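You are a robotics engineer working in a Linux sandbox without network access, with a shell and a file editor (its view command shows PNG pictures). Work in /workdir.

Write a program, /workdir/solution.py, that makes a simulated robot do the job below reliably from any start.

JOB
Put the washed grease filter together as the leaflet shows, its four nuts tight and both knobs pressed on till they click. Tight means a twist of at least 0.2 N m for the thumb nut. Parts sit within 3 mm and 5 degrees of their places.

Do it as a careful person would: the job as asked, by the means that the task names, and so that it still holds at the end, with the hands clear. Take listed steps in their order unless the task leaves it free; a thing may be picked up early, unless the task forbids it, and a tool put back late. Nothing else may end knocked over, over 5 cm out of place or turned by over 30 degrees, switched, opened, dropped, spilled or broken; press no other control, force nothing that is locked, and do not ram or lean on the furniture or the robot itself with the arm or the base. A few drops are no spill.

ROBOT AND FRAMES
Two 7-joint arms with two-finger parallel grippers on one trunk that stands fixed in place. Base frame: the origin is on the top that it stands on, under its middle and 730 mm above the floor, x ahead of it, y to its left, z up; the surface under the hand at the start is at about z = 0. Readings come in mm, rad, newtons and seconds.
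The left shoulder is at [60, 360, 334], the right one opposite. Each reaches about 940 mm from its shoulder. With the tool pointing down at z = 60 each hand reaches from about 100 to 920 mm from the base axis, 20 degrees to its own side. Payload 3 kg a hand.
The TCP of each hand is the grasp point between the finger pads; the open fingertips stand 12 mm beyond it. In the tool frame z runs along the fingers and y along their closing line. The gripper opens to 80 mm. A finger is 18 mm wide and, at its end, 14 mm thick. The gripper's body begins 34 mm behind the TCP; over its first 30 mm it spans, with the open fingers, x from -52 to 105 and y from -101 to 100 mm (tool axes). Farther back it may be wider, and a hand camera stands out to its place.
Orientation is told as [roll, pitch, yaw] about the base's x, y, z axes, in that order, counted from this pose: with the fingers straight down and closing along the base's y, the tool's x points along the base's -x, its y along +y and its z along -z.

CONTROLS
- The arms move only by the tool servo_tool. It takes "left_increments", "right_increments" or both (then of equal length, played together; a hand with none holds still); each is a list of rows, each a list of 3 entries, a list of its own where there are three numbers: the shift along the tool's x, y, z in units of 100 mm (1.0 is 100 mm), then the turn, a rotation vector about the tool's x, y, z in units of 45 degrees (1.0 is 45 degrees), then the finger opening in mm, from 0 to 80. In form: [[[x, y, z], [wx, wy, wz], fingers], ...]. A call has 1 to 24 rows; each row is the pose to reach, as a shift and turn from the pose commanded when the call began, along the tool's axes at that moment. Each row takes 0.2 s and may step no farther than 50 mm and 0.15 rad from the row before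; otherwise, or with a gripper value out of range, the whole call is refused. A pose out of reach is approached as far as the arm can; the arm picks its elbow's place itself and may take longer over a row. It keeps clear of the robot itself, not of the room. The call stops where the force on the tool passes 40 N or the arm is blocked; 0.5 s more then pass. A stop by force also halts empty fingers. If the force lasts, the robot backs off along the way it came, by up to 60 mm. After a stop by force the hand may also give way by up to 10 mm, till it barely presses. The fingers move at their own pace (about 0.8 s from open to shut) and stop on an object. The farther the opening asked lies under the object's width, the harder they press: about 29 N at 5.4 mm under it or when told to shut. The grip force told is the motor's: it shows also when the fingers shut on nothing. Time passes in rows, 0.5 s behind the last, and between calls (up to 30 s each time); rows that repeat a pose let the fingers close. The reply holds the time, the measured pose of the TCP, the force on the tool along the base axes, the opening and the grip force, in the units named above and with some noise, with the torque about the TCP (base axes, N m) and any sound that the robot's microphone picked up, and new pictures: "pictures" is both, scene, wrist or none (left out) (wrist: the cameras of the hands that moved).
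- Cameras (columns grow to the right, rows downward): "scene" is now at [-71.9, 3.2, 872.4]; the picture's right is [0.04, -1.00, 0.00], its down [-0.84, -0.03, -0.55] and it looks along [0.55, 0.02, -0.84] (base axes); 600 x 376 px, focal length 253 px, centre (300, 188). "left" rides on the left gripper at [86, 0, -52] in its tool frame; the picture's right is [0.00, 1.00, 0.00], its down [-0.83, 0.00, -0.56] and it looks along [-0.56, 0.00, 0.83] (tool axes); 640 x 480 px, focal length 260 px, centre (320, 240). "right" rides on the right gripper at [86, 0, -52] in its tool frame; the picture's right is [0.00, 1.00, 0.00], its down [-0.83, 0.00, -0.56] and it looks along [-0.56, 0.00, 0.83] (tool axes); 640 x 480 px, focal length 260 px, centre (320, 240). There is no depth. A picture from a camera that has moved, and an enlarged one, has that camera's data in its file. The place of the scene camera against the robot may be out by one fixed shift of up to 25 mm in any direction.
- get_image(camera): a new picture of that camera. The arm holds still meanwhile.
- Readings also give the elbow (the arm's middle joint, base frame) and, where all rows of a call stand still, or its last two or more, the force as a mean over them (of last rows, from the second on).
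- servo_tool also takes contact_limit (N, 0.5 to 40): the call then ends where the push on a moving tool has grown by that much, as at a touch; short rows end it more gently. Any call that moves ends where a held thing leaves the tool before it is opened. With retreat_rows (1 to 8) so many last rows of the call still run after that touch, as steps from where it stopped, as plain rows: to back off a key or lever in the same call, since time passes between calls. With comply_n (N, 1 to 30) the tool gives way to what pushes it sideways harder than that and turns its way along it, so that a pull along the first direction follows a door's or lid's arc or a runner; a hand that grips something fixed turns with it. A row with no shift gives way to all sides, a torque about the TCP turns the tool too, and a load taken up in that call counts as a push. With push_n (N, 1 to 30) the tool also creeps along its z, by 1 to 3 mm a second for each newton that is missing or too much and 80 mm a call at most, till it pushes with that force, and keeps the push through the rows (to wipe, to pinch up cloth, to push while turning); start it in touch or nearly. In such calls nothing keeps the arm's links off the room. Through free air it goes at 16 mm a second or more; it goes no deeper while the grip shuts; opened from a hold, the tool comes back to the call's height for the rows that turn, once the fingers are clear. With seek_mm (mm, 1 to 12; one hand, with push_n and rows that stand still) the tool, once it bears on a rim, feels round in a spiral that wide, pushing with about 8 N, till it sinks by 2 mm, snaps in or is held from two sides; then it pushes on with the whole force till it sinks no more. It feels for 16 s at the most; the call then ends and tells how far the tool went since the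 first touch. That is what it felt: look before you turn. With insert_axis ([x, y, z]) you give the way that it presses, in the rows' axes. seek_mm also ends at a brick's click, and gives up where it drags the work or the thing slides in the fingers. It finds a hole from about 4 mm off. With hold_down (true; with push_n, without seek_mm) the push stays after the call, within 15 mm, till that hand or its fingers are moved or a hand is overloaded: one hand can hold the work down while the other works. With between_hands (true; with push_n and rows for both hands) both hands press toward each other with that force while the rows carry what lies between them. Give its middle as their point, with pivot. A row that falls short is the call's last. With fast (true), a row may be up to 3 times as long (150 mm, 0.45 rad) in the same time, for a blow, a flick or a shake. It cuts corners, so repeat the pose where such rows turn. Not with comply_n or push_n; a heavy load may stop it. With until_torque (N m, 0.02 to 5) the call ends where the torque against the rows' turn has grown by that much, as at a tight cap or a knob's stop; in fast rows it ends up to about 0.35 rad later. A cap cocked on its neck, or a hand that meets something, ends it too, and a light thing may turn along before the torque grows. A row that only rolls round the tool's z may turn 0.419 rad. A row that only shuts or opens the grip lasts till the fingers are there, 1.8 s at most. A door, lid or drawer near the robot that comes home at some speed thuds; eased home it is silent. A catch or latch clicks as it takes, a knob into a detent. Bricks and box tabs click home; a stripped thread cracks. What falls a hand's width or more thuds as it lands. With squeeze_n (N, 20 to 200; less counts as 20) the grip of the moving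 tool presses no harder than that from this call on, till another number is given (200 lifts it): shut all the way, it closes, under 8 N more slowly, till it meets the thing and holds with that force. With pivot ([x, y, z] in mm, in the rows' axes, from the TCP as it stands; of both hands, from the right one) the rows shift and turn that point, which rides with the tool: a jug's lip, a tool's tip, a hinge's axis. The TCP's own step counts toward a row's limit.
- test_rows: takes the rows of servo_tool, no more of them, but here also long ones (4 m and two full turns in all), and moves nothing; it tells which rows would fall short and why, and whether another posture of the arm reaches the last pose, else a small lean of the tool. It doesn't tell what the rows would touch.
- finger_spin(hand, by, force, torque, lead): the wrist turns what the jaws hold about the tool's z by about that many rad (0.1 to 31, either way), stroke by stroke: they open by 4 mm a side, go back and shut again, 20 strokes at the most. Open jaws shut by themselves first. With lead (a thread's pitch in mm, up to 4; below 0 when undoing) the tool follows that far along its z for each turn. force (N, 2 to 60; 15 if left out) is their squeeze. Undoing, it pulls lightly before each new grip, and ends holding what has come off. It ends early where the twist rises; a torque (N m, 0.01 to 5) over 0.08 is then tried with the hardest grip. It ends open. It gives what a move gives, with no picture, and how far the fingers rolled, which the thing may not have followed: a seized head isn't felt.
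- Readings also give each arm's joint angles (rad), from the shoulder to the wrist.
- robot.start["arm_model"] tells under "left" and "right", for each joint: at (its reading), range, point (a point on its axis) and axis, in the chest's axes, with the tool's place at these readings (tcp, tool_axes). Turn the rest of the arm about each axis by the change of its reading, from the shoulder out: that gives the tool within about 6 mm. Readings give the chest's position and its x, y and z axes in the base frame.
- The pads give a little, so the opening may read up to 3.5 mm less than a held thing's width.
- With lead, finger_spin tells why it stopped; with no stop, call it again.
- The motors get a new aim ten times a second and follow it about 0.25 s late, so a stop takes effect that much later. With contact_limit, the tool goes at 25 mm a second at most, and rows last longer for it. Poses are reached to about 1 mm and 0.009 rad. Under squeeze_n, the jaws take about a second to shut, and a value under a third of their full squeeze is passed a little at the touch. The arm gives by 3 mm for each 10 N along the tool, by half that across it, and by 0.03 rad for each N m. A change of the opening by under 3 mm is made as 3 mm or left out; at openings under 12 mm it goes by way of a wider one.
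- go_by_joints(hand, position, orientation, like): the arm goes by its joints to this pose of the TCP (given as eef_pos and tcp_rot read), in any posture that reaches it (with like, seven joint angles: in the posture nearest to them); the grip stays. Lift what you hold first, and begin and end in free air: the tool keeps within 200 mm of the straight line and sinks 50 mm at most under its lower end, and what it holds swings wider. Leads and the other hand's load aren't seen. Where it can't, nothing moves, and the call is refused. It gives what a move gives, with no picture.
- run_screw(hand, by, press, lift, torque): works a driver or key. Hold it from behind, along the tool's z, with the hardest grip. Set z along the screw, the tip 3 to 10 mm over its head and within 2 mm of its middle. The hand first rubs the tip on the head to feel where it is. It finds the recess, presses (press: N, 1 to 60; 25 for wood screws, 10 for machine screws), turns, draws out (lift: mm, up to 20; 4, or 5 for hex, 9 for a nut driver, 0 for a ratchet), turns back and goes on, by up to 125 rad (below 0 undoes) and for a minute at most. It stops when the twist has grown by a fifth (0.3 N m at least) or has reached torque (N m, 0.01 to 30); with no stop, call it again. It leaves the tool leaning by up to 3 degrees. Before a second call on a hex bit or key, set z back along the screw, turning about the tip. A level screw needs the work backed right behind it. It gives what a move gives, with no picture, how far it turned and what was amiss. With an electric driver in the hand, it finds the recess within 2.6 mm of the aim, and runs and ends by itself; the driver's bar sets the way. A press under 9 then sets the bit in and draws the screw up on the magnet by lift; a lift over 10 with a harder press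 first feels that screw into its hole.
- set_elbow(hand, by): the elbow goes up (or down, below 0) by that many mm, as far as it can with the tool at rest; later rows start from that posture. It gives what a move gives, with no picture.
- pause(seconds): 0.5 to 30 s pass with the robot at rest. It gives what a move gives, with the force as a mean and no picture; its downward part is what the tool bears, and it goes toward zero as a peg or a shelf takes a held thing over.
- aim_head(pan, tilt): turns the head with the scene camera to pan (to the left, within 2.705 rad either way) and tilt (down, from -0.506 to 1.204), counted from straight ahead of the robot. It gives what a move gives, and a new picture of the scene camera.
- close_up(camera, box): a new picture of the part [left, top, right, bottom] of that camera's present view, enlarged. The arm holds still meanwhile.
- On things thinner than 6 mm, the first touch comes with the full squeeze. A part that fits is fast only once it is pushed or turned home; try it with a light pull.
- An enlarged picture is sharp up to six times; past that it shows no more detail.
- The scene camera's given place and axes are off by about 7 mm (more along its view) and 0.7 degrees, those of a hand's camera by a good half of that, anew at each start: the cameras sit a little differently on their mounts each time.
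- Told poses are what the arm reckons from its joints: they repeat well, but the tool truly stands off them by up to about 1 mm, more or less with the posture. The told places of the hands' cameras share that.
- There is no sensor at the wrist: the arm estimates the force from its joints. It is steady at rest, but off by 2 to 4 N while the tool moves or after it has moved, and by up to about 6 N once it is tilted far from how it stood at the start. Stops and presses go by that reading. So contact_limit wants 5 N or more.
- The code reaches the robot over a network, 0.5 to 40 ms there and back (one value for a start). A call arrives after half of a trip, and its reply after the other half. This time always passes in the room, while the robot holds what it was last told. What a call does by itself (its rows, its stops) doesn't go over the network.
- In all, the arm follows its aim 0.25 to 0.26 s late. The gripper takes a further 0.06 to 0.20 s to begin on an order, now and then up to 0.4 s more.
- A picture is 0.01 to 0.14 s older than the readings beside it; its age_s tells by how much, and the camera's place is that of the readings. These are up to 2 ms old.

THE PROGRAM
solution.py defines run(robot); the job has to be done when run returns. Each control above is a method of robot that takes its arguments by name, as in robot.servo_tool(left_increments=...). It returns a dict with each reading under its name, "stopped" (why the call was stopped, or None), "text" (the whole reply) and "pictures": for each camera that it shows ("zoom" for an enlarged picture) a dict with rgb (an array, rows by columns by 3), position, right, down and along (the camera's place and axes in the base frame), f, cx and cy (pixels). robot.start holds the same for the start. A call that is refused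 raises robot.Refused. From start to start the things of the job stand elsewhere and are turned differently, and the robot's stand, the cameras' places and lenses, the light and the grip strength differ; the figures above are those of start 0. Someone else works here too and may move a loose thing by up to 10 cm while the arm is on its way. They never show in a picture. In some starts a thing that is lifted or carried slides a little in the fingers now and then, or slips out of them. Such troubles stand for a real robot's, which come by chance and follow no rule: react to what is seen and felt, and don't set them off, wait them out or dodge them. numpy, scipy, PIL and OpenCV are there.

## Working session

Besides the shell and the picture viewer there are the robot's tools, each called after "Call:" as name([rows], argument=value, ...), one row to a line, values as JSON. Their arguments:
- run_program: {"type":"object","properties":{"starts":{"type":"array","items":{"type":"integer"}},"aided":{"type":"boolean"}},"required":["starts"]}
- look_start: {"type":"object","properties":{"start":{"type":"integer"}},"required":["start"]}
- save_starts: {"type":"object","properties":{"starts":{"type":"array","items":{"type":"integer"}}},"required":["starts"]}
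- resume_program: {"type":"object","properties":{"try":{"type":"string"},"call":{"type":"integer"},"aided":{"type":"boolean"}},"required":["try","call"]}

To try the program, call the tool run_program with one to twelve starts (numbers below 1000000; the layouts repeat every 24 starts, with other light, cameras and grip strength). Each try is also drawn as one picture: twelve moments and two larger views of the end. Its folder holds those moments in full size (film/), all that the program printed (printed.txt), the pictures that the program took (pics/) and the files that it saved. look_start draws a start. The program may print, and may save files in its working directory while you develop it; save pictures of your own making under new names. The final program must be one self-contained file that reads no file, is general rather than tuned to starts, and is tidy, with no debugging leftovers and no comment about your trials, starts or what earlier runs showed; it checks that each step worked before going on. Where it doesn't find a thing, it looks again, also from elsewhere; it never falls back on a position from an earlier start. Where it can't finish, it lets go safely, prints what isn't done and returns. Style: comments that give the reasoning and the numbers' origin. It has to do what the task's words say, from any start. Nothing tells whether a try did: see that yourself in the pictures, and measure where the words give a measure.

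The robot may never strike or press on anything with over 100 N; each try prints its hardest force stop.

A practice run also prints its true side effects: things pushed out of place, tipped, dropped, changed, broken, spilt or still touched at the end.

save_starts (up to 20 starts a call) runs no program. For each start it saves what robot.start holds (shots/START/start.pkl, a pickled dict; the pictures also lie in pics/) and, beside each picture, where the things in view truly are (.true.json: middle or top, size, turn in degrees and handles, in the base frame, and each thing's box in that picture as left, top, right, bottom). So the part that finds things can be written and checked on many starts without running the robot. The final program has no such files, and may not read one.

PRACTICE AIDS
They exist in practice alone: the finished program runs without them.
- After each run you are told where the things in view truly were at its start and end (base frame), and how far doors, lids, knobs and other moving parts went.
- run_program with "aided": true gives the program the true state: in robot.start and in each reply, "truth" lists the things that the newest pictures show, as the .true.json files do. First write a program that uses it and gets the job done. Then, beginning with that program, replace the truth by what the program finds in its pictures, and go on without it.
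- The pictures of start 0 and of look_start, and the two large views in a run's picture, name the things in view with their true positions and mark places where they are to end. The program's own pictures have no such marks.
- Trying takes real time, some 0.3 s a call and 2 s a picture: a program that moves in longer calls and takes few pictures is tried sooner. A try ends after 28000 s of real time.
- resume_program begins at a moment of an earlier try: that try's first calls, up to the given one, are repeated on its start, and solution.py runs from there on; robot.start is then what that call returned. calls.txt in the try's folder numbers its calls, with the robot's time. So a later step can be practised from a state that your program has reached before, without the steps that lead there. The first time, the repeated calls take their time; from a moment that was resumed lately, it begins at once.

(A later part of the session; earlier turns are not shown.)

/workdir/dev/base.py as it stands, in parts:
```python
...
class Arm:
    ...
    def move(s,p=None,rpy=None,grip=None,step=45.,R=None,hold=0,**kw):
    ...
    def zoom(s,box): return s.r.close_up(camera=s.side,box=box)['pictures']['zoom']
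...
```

Call:
run_program(starts=[8], aided=true)

```text
start 8: the program ran to its end; ended at 40 s after 45 calls; force stops 0; side effects: none; picture: runs/007_start8/film.png
truly, at the start (base frame, mm): filter frame middle [435.0, -87.0, 37.0], turned 90.0 degrees; short baffle middle [628.0, -345.0, 16.0], turned -180.0 degrees; short baffle middle [577.0, -516.0, 16.0], turned -171.0 degrees; short baffle middle [531.0, -359.0, 16.0], turned -177.0 degrees; short baffle middle [430.0, -345.0, 16.0], turned -180.0 degrees; short baffle middle [364.0, -346.0, 16.0], turned -180.0 degrees; long baffle middle [594.0, 185.0, 16.0], turned -180.0 degrees; long baffle middle [524.0, 185.0, 16.0], turned -180.0 degrees; long baffle middle [454.0, 185.0, 16.0], turned -180.0 degrees; long baffle middle [384.0, 184.0, 16.0], turned -180.0 degrees; clamp bar middle [630.0, -87.0, 18.0], turned 90.0 degrees; clamp bar middle [574.0, -87.0, 18.0], turned 90.0 degrees; lifting knob middle [388.0, -488.0, 20.0], turned -37.0 degrees; lifting knob middle [266.0, -386.0, 12.0], turned 167.0 degrees; thumb nut middle [677.0, 199.0, 12.0], turned -5.0 degrees; thumb nut middle [514.0, 388.0, 13.0], turned -175.0 degrees
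truly, at the end (base frame, mm): filter frame middle [435.0, -87.0, 37.0], turned 90.0 degrees; short baffle middle [628.0, -345.0, 16.0], turned -180.0 degrees; short baffle middle [577.0, -516.0, 16.0], turned -171.0 degrees; short baffle middle [531.0, -359.0, 16.0], turned -177.0 degrees; short baffle middle [430.0, -345.0, 16.0], turned -180.0 degrees; short baffle middle [364.0, -346.0, 16.0], turned -180.0 degrees; long baffle middle [594.0, 185.0, 16.0], turned -180.0 degrees; long baffle middle [524.0, 185.0, 16.0], turned -180.0 degrees; long baffle middle [454.0, 185.0, 16.0], turned -180.0 degrees; long baffle middle [384.0, 184.0, 16.0], turned -180.0 degrees; clamp bar middle [630.0, -87.0, 18.0], turned 90.0 degrees; clamp bar middle [574.0, -87.0, 18.0], turned 90.0 degrees; thumb nut middle [677.0, 199.0, 12.0], turned -5.0 degrees; thumb nut middle [514.0, 388.0, 13.0], turned -175.0 degrees; thumb nut middle [645.0, 263.0, 16.0], turned 9.0 degrees; thumb nut middle [433.0, 331.0, 16.0], turned -74.0 degrees
[458.3, -86.7, 251.3] [-0.002, 0.508, 0.001]
[316.8, -86.6, 217.2] [0.002, -0.187, -0.002]
[435.5, -188.5, 227.1] [-0.002, -0.101, 1.574]
[535.7, -102.1, 226.4] [0.004, -0.105, 2.997]
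[435.8, -64.6, 252.2] [-0.004, 0.504, 1.567]
```

```bash
cd /workdir; ls runs/007_start8/pics | grep png | tr '\n' ' '; cat > dev/mont.py <<'E'
import cv2,sys,numpy as np
def mont(ims,out='v/a.png',cols=3,scale=1.0,gamma=1.0):
    ims=[cv2.imread(i) if isinstance(i,str) else i for i in ims]
    H=max(i.shape[0] for i in ims); W=max(i.shape[1] for i in ims)
    ims=[np.pad(i,((0,H-i.shape[0]),(0,W-i.shape[1]),(0,0))) for i in ims]
    while len(ims)%cols: ims.append(np.zeros_like(ims[0]))
    m=np.vstack([np.hstack(ims[i:i+cols]) for i in range(0,len(ims),cols)])
    if gamma!=1: m=(255*(m/255.)**gamma).astype(np.uint8)
    if scale!=1: m=cv2.resize(m,None,fx=scale,fy=scale,interpolation=cv2.INTER_AREA)
    cv2.imwrite(out,m)
if __name__=='__main__':
    mont(sys.argv[4:],cols=int(sys.argv[1]),scale=float(sys.argv[2]),gamma=float(sys.argv[3]))
E
python3 dev/mont.py 3 0.8 0.7 $(ls runs/007_start8/pics/*zoom.png | head -9)
```

```text
000_left.png 000_right.png 000_scene.png 002_zoom.png 004_zoom.png 007_zoom.png 009_zoom.png 011_zoom.png 015_zoom.png 018_zoom.png 020_zoom.png 023_zoom.png 024_zoom.png 025_right.png 026_zoom.png 027_zoom.png 028_zoom.png 029_zoom.png 030_right.png 031_zoom.png 032_zoom.png 033_zoom.png 034_zoom.png 035_right.png 037_zoom.png 038_zoom.png 039_zoom.png 040_zoom.png 041_right.png 042_zoom.png 043_zoom.png 044_zoom.png 045_zoom.png 046_right.png 048_zoom.png 049_zoom.png 050_zoom.png 051_zoom.png 
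```

View /workdir/v/a.png

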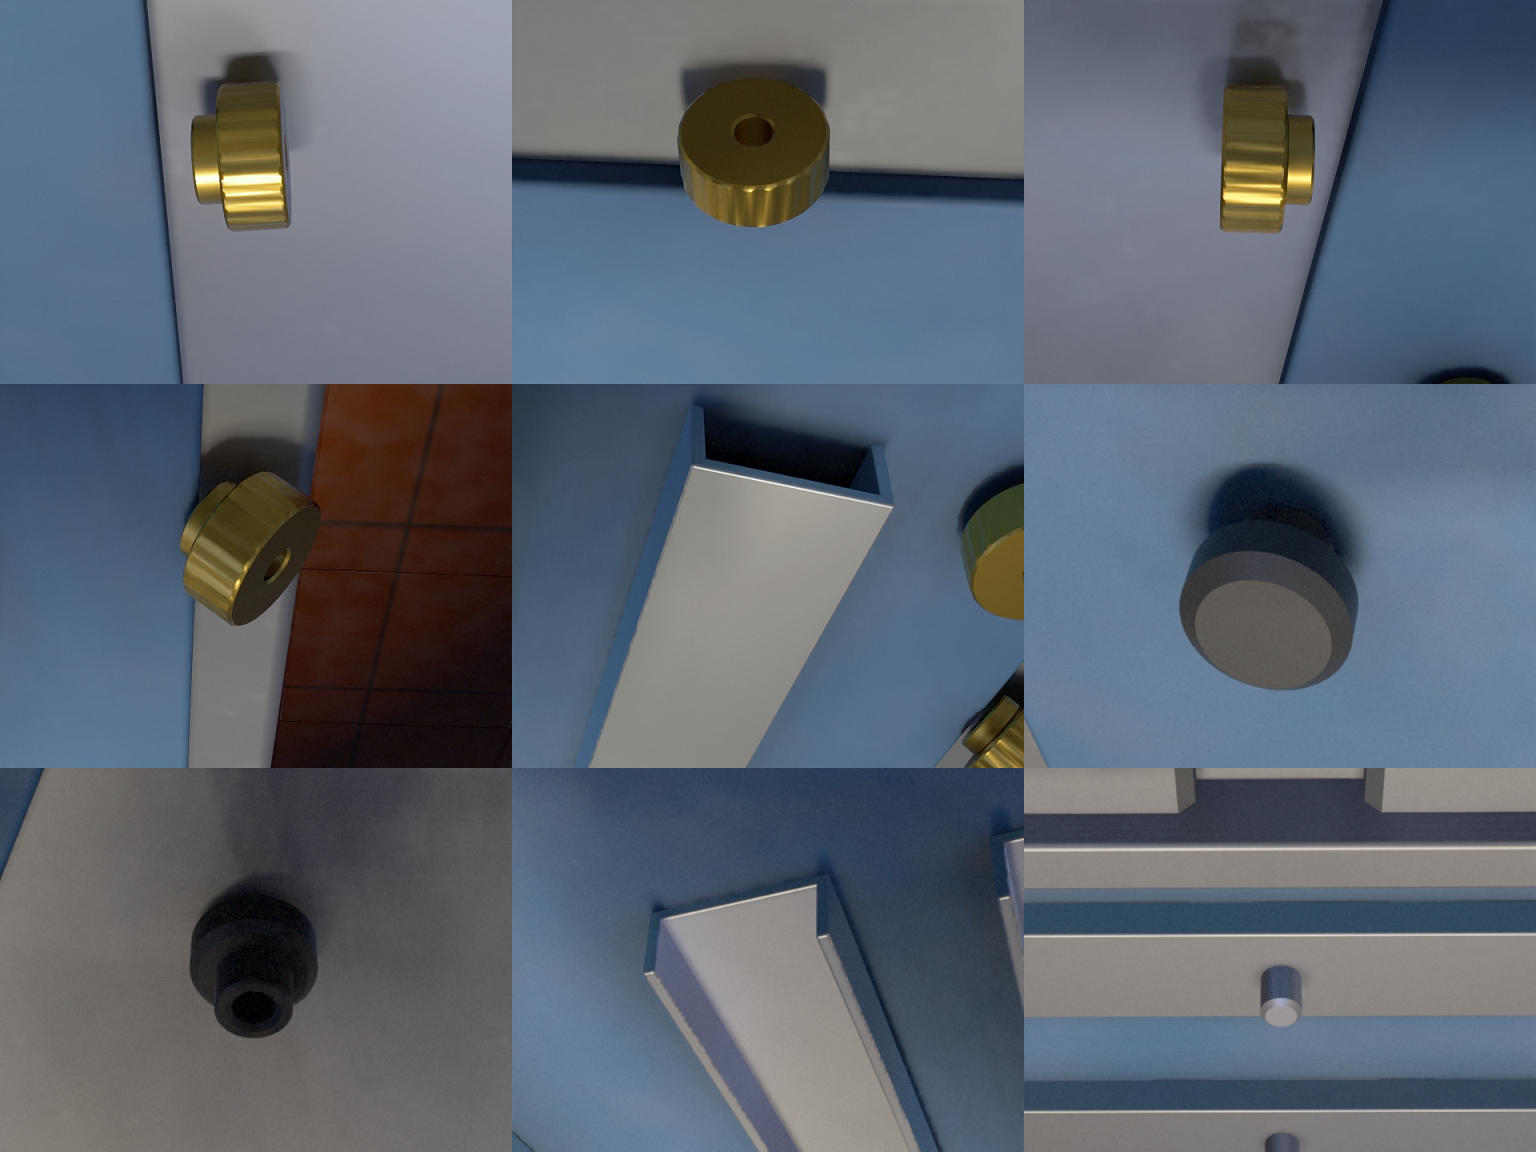

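```bash
cd /workdir; p=runs/007_start8/pics; python3 dev/mont.py 2 1 0.8 $p/026_zoom.png $p/027_zoom.png $p/028_zoom.png $p/029_zoom.png  $p/033_zoom.png $p/039_zoom.png; cat $p/026_zoom.json
```

```text
{"position": [408.3, -86.7, 338.9], "right": [-0.0015, 1.0, -0.0027], "down": [0.9961, 0.0017, 0.089], "along": [0.089, -0.0026, -0.9961], "f": 897.7, "cx": 578.3, "cy": 422.8, "age_s": 0.114}
```

View /workdir/v/a.png

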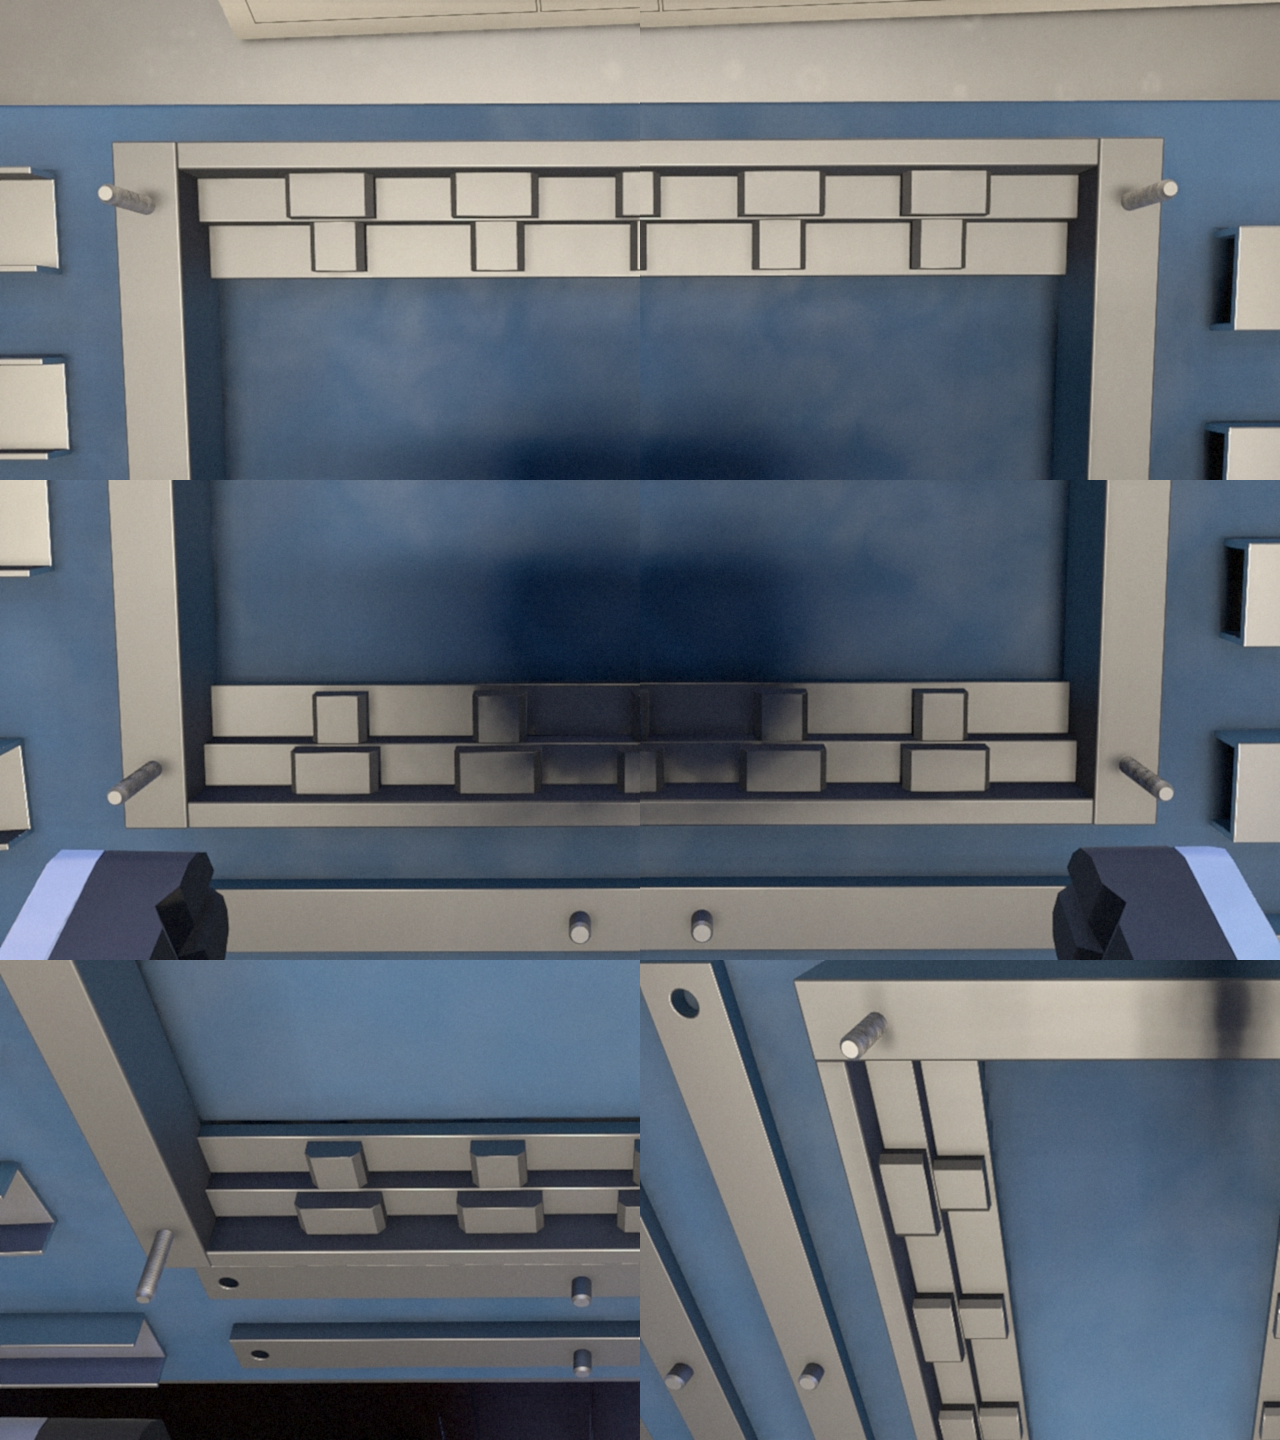

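```bash
cd /workdir; cat > dev/meas.py <<'E'
import numpy as np, cv2, json, glob
from scipy.spatial.transform import Rotation as Rot
from scipy.optimize import least_squares
from scipy.ndimage import map_coordinates
def load(f):
    c=json.load(open(f[:-4]+'.json')); c['rgb']=cv2.imread(f)[:,:,::-1]
    M=np.array([c['right'],c['down'],c['along']]).T; u,_,vt=np.linalg.svd(M); c['R']=u@vt; c['p']=np.array(c['position'])
    c['g']=cv2.GaussianBlur(c['rgb'].astype(np.float32),(0,0),0.8)
    return c
def cam(c,cal):
    return c['p']+c['R']@cal[:3], c['R']@Rot.from_rotvec(cal[3:6]/100).as_matrix()
def proj(c,P,cal):
    p,R=cam(c,cal); q=(P-p)@R
    xy=q[:,:2]/q[:,2:]
    if len(cal)>6: xy=xy*(1+cal[6]/100+cal[7]/100*(xy**2).sum(1,keepdims=True))
    return xy*c['f']+[c['cx']-.5,c['cy']-.5],q[:,2]
def hidden(P,eye,boxes,cyls=(),m=0.3):
    h=np.zeros(len(P),bool); D=eye-P; D=np.where(np.abs(D)<1e-9,1e-9,D)
    for lo,hi in boxes:
        a=(np.array(lo)+m-P)/D; b=(np.array(hi)-m-P)/D
        t0=np.minimum(a,b).max(1); t1=np.maximum(a,b).min(1)
        h|=(t1>t0)&(t1>0)&(t0<1)
    for x,y,r,z0,z1 in cyls:
        q=P[:,:2]-[x,y]; A=(D[:,:2]**2).sum(1); B=(q*D[:,:2]).sum(1); C=(q**2).sum(1)-(r-m)**2
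        d=B*B-A*C; s=np.sqrt(np.maximum(d,0)); a=(z0+m-P[:,2])/D[:,2]; b=(z1-m-P[:,2])/D[:,2]
        t0=np.maximum((-B-s)/A,np.minimum(a,b)); t1=np.minimum((-B+s)/A,np.maximum(a,b))
        h|=(d>0)&(t1>t0)&(t1>0)
    return h
def search(c,uv,n,rpx):
    s=np.arange(-rpx-2,rpx+2.01,0.5); t=np.stack([-n[:,1],n[:,0]],1)
    prof=0
    for k in (-2,0,2):
        q=uv[:,None]+n[:,None]*s[None,:,None]+t[:,None]*k
        prof=prof+cv2.remap(c['g'],q[...,0].astype(np.float32),q[...,1].astype(np.float32),cv2.INTER_LINEAR,borderMode=cv2.BORDER_REPLICATE)/3
    g=np.linalg.norm(prof[:,2:]-prof[:,:-2],axis=2); s=s[1:-1]
    pk=(g[:,1:-1]>=g[:,2:])&(g[:,1:-1]>g[:,:-2])
    sc=np.where(pk,np.sqrt(g[:,1:-1])*np.exp(-.5*(s[1:-1]/rpx)**2),0); i=sc.argmax(1)+1; r=np.arange(len(uv))
    a,b,d=g[r,i-1],g[r,i],g[r,i+1]
    return s[i]+.25*(a-d)/np.minimum(a-2*b+d,-1e-6),b
def fitmodel(model,par,free,views,pose,cal,reaches,freecal=True,freepose=range(6),out=None):
    # model(par,eye)->list of (name,P,T), boxes, cyls
    x0=np.r_[pose,cal,[par[k] for k in free]]; nc=len(cal)
    idx=list(freepose)+(list(range(6,6+nc)) if freecal else [])+list(range(6+nc,len(x0)))
    def unpack(x):
        p=dict(par); p.update(zip(free,x[6+nc:])); return Rot.from_rotvec(x[3:6]).as_matrix(),x[:3],x[6:6+nc],p
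    for reach in reaches:
        R,t,cl,p=unpack(x0); obs=[]
        for c in views:
            eye=(cam(c,cl)[0]-t)@R; P,T,boxes,cyls=model(p,eye)
            uv,z=proj(c,P@R.T+t,cl); u2,_=proj(c,(P+T*.1)@R.T+t,cl); d=u2-uv; d/=np.linalg.norm(d,axis=1,keepdims=True)+1e-12
            n=np.stack([-d[:,1],d[:,0]],1); H,W=c['g'].shape[:2]
            ok=~hidden(P,eye,boxes,cyls)&(uv>6).all(1)&(uv[:,0]<W-6)&(uv[:,1]<H-6)
            i=np.where(ok)[0]
            if not len(i): continue
            off,g=search(c,uv[i],n[i],max(1.5,reach*c['f']/np.median(z[i]))); k=g>4; i=i[k]
            obs.append((c,i,n[i],uv[i]+n[i]*off[k,None],z[i]/c['f'],eye))
        def res(y):
            x=x0.copy(); x[idx]=y; R,t,cl,p=unpack(x); o=[]
            for c,i,n,q,s,eye in obs:
                P=model(p,eye)[0][i]; uv,_=proj(c,P@R.T+t,cl); o.append(((uv-q)*n).sum(1)*s)
            return np.concatenate(o+[(y-x0[idx])*0.05])
        r=least_squares(res,x0[idx],loss='cauchy',f_scale=reach/3,max_nfev=8,x_scale='jac'); x0[idx]=r.x
        print(reach,'n',len(r.fun),'med',np.median(np.abs(r.fun)).round(3))
    R,t,cl,p=unpack(x0)
    ims=[]
    for c,i,n,q,s,eye in obs:
        im=c['rgb'][:,:,::-1].copy(); uv,_=proj(c,model(p,eye)[0][i]@R.T+t,cl)
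        for u in uv: cv2.circle(im,tuple(np.round(u*16).astype(int).tolist()),12,(0,0,255),-1,cv2.LINE_AA,4)
        ims.append(im)
    return x0[:6],cl,p,ims
def seg(L,a,b,n):
    a=np.array(a,float);b=np.array(b,float);t=(np.arange(n)+.5)/n
    L.append((a+(b-a)*t[:,None],np.tile((b-a)/np.linalg.norm(b-a),(n,1))))
def ring(L,x,y,r,z,n):
    a=np.arange(n)*2*np.pi/n
    L.append((np.c_[x+r*np.cos(a),y+r*np.sin(a),np.full(n,z)],np.c_[-np.sin(a),np.cos(a),0*a]))
def sides(L,x,y,r,z0,z1,eye,n):
    d=eye[:2]-[x,y]; a=np.arctan2(d[1],d[0]); b=np.arccos(min(1,r/np.linalg.norm(d)))
    for s in(-1,1):
        q=(x+r*np.cos(a+s*b),y+r*np.sin(a+s*b)); seg(L,(*q,z0),(*q,z1),n)
def cat(L): return np.vstack([a for a,b in L]),np.vstack([b for a,b in L])
def tri(obs,cal=np.zeros(6)):
    A=np.zeros((3,3));b=np.zeros(3)
    for c,u,v in obs:
        p,R=cam(c,cal); d=R@[(u+.5-c['cx'])/c['f'],(v+.5-c['cy'])/c['f'],1]; d/=np.linalg.norm(d); M=np.eye(3)-np.outer(d,d); A+=M;b+=M@p
    return np.linalg.solve(A,b)
E
cat > dev/m1.py <<'E'
from meas import *
p='../runs/007_start8/pics/'
a=load(p+'027_zoom.png');b=load(p+'033_zoom.png');c=load(p+'039_zoom.png');d=load(p+'028_zoom.png')
for f in ('026','027','028','029','033','039'): print(f,load(p+f+'_zoom.png')['cx'],load(p+f+'_zoom.png')['cy'])
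F=np.array([435,-87,0])
def T(*o): print((tri(o)-F).round(1))
T((d,114,797-480),(b,143,1297-960),(c,849-640,1049-960))
T((d,188,802-480),(b,207,1251-960),(c,849-640,1061-960))
T((d,205,744-480),(b,206,1190-960),(c,915-640,1061-960))
T((d,212,686-480),(b,200,1136-960),(c,980-640,1061-960))
T((d,317,697-480),(b,311,1158-960),(c,983-640,1164-960))
T((d,358,697-480),(b,357,1158-960),(c,987-640,1209-960))
T((d,295,753-480),(b,300,1208-960),(c,920-640,1163-960))
T((d,368,753-480),(b,376,1208-960),(c,934-640,1232-960))
E
cd dev; python3 m1.py
```

```text
026 578.3 422.8
027 60.2 421.8
028 579.0 58.7
029 61.0 57.5
033 580.3 108.4
039 500.3 440.7
[  75.2 -139.    68.1]
[  86.4 -128.3   42. ]
[  69.9 -126.5   30.1]
[  51.2 -125.4   23.2]
[ 55.6 -90.1  25.4]
[ 55.5 -74.9  26.3]
[ 73.  -95.1  34.1]
[ 73.  -70.   33.8]
```

```bash
cd /workdir/dev; cat > m2.py <<'E'
from meas import *
from mont import mont
p='../runs/007_start8/pics/'
views=[load(f) for f in sorted(glob.glob(p+'*zoom.png')) if int(f.split('/')[-1][:3])>=26]
par=dict(A=152,B=95,H=42,ai=130,bi=87,b1=71,z1=30,b2=52,z2=20,pitch=55,w1=13,w1b=15,h1=5,w2=7.5,w2b=9.5,h2=5,t1a=72,t1b=86,t2a=54,t2b=70,sa=141,sb=75,sz=66,sr=3,sr2=2.3)
def model(q,eye):
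    g=type('o',(),q); L=[];boxes=[];cyls=[]
    for s in(-1,1):
        boxes+=[((min(s*g.ai,s*g.A),-g.B,8),(max(s*g.ai,s*g.A),g.B,g.H))]
        for b0,b1,z in((g.bi,g.B,g.H),(g.b1,g.bi,g.z1),(g.b2,g.b1,g.z2)):
            boxes+=[((-g.A,min(s*b0,s*b1),8),(g.A,max(s*b0,s*b1),z))]
            seg(L,(-g.ai,s*b0,z),(g.ai,s*b0,z),40)
        seg(L,(-g.A,s*g.B,g.H),(g.A,s*g.B,g.H),40)
        seg(L,(s*g.A,-g.B,g.H),(s*g.A,g.B,g.H),30); seg(L,(s*g.ai,-g.bi,g.H),(s*g.ai,g.bi,g.H),30)
        for k in(-1.5,-.5,.5,1.5):
            for w,wb,h,z,a,b in((g.w1,g.w1b,g.h1,g.z1,g.t1a,g.t1b),(g.w2,g.w2b,g.h2,g.z2,g.t2a,g.t2b)):
                x=k*g.pitch; boxes+=[((x-w,min(s*a,s*b),z),(x+w,max(s*a,s*b),z+h))]
                for e in(-1,1):
                    seg(L,(x+e*w,s*a,z+h),(x+e*w,s*b,z+h),4); seg(L,(x+e*wb,s*a,z),(x+e*wb,s*b,z),4)
                seg(L,(x-w,s*a,z+h),(x+w,s*a,z+h),4); seg(L,(x-w,s*b,z+h),(x+w,s*b,z+h),4)
        for e in(-1,1):
            cyls+=[(e*g.sa,s*g.sb,g.sr,g.H,g.sz-1)]
            sides(L,e*g.sa,s*g.sb,g.sr,g.H+1,g.sz-2,eye,8); ring(L,e*g.sa,s*g.sb,g.sr2,g.sz,12)
    return (*cat(L),boxes,cyls)
pose=np.array([435,-87,0,0,0,np.pi/2]); cal=np.zeros(6)
pose,cal,par,ims=fitmodel(model,par,[],views,pose,cal,[6,4,3,2],freepose=[0,1,5])
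print(pose,cal)
free=[k for k in par if k not in('H',)]
pose,cal,par,ims=fitmodel(model,par,free,views,pose,np.r_[cal,0,0],[2.5,2,1.5,1,.7],freepose=[0,1,5])
print(pose.round(3),cal.round(2)); print({k:round(float(v),2) for k,v in par.items()})
mont([ims[2],ims[6],ims[10],ims[13]],out='../v/a.png',cols=2)
E
time python3 m2.py
```

```text
6 n 5370 med 1.023
4 n 5398 med 0.872
3 n 5391 med 0.808
2 n 5354 med 0.732
[435.52885205 -86.60845564   0.           0.           0.
   1.5747784 ] [-0.57174011 -2.45931928 -3.21698639 -0.65596657  0.19781193  0.19970503]
2.5 n 5414 med 0.498
2 n 5069 med 0.359
1.5 n 5292 med 0.383
1 n 5184 med 0.304
0.7 n 4762 med 0.265
[435.393 -86.58    0.      0.      0.      1.587] [ -3.43  -1.57 -50.15  -0.06   1.06  -0.89  -2.4   -0.59]
{'A': 179.44, 'B': 111.72, 'H': 42.0, 'ai': 155.15, 'bi': 101.62, 'b1': 83.72, 'z1': 23.19, 'b2': 61.82, 'z2': 13.14, 'pitch': 66.6, 'w1': 14.93, 'w1b': 17.87, 'h1': 9.14, 'w2': 8.34, 'w2b': 11.21, 'h2': 9.51, 't1a': 84.53, 't1b': 85.51, 't2a': 63.93, 't2b': 94.4, 'sa': 167.17, 'sb': 87.54, 'sz': 71.39, 'sr': 3.1, 'sr2': 2.27}
real	0m46.125s
user	0m50.281s
sys	0m0.204s
```

View /workdir/v/a.png

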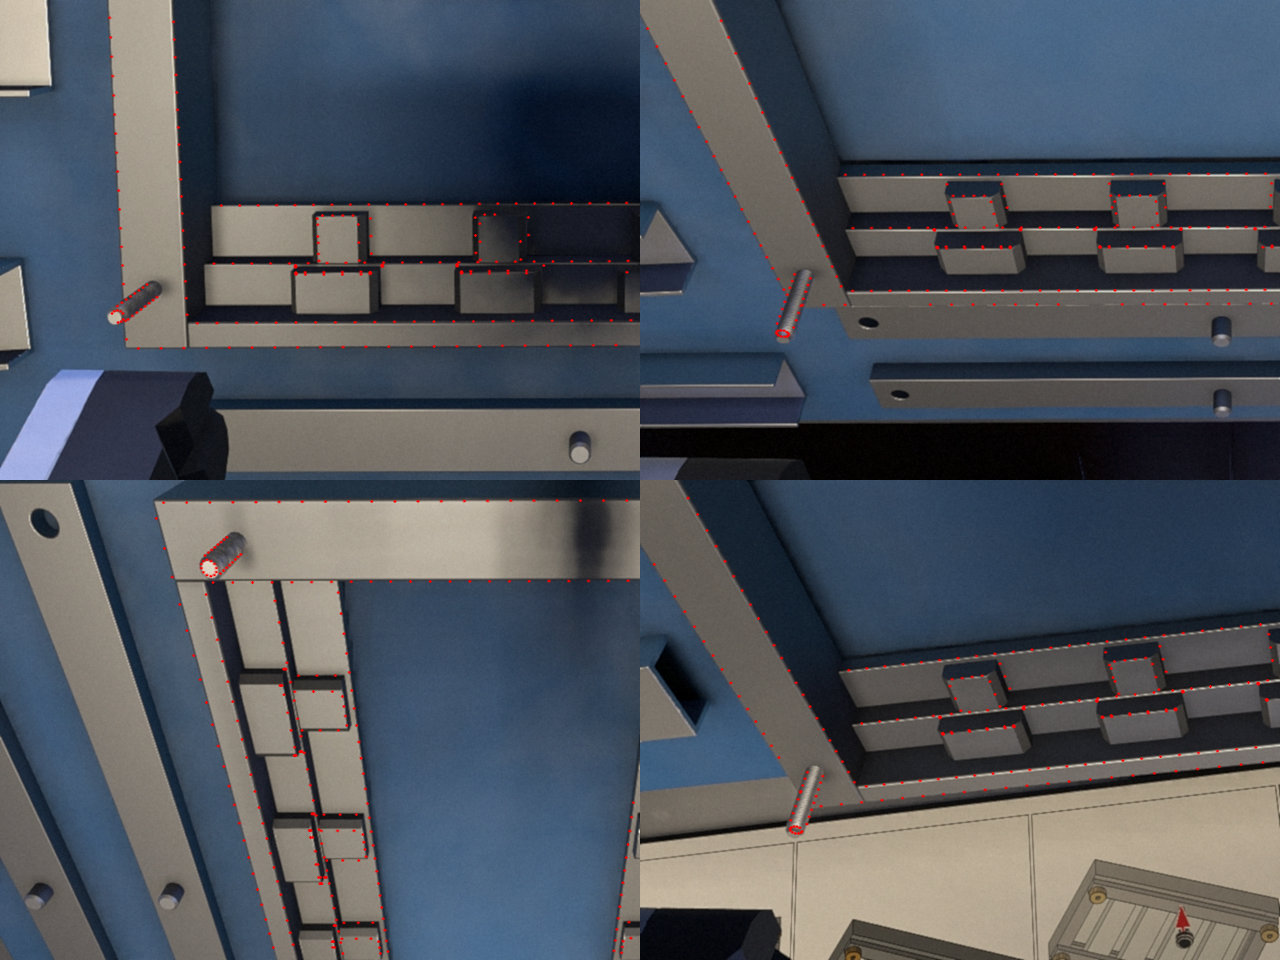

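```bash
cd /workdir/dev; python3 - <<'E'
s=open('m2.py').read()
s=s[:s.index('pose=np.array([435')]
s=s.replace("seg(L,(-g.A,s*g.B,g.H),(g.A,s*g.B,g.H),40)","seg(L,(-g.A,s*g.B,g.H),(g.A,s*g.B,g.H),40)")
s=s.replace("H=42,ai=130,bi=87,b1=71,z1=30,b2=52,z2=20,pitch=55,w1=13,w1b=15,h1=5,w2=7.5,w2b=9.5,h2=5,t1a=72,t1b=86,t2a=54,t2b=70,sa=141,sb=75","H=40,ai=130.5,bi=86,b1=71,z1=25,b2=52.5,z2=16,pitch=56,w1=12.6,w1b=15,h1=7.5,w2=7,w2b=9.4,h2=7.5,t1a=71.5,t1b=85.5,t2a=54.5,t2b=70.5,sa=141,sb=74")
s+='''
pose=np.array([435,-87,0,0,0,np.pi/2]); cal=np.zeros(6)
pose,cal,par,ims=fitmodel(model,par,[],views,pose,cal,[5,3,2],freepose=[0,1,5])
print(pose,cal)
free=[k for k in par if k not in('A','B','sz','t1b','t2b')]
pose,cal,par,ims=fitmodel(model,par,free,views,pose,np.r_[cal,0,0],[2,1.5,1,.7],freepose=[0,1,5])
print(pose.round(3),cal.round(2)); print({k:round(float(v),2) for k,v in par.items()})
mont([ims[2],ims[6],ims[10],ims[13]],out='../v/a.png',cols=2)
for k in range(0,20,4):
    print(fitmodel(model,par,[],views[k:k+4],pose,cal,[1,.5],freecal=False)[0].round(4))
'''
open('m2.py','w').write(s)
E
time python3 m2.py
```

```text
5 n 5358 med 0.557
3 n 5339 med 0.459
2 n 5320 med 0.434
[435.11549019 -86.84978412   0.           0.           0.
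   1.57669423] [-0.75756401 -3.36715027 -1.52563241 -0.50124299  0.3199876  -0.00598145]
2 n 5339 med 0.351
1.5 n 5338 med 0.311
1 n 5277 med 0.248
0.7 n 5065 med 0.203
[435.141 -87.059   0.      0.      0.      1.571] [-0.41 -3.03 -1.24 -0.4   0.28  0.46 -0.32 -0.41]
{'A': 152.0, 'B': 95.0, 'H': 39.93, 'ai': 131.5, 'bi': 86.25, 'b1': 70.86, 'z1': 24.68, 'b2': 52.27, 'z2': 16.4, 'pitch': 56.16, 'w1': 12.57, 'w1b': 14.97, 'h1': 8.07, 'w2': 7.06, 'w2b': 9.32, 'h2': 8.13, 't1a': 71.49, 't1b': 85.5, 't2a': 53.99, 't2b': 70.5, 'sa': 141.59, 'sb': 74.25, 'sz': 66.0, 'sr': 2.89, 'sr2': 2.01}
1 n 1037 med 0.103
0.5 n 1035 med 0.103
[ 4.35132e+02 -8.71154e+01  2.14000e-01  1.80000e-03 -6.00000e-04
  1.57160e+00]
1 n 1070 med 0.192
0.5 n 1197 med 0.153
[ 4.353419e+02 -8.592280e+01  4.340000e-02  3.100000e-03 -1.500000e-03
  1.577600e+00]
1 n 1013 med 0.141
0.5 n 1014 med 0.122
[ 4.351218e+02 -8.712040e+01 -4.994000e-01  3.100000e-03  4.500000e-03
  1.570800e+00]
1 n 1093 med 0.14
0.5 n 1085 med 0.129
[ 4.351297e+02 -8.698780e+01 -1.400000e-02 -1.700000e-03 -2.000000e-04
  1.570400e+00]
1 n 944 med 0.145
0.5 n 964 med 0.105
[ 4.340443e+02 -8.700360e+01 -3.825000e-01  5.200000e-03  2.400000e-03
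  1.572600e+00]
real	0m48.341s
user	0m52.459s
sys	0m0.127s
```

```bash
cd /workdir; cat dev/base.py > solution.py; cat >> solution.py <<'E'
def run(robot):
    st={'r':robot.start}
    L=Arm(robot,'left',st); Rr=Arm(robot,'right',st)
    Rr.move([480,-330,410],[0,0.3,0],grip=0)
    L.move([480,230,410],[0,0.3,0],grip=0)
    for A in (Rr,L):
        for b in ([0,0,320,240],[320,0,640,240],[0,240,320,480],[320,240,640,480]): A.zoom(b)
E
cp solution.py dev/survey_run.py
```

```text
(no output)
```

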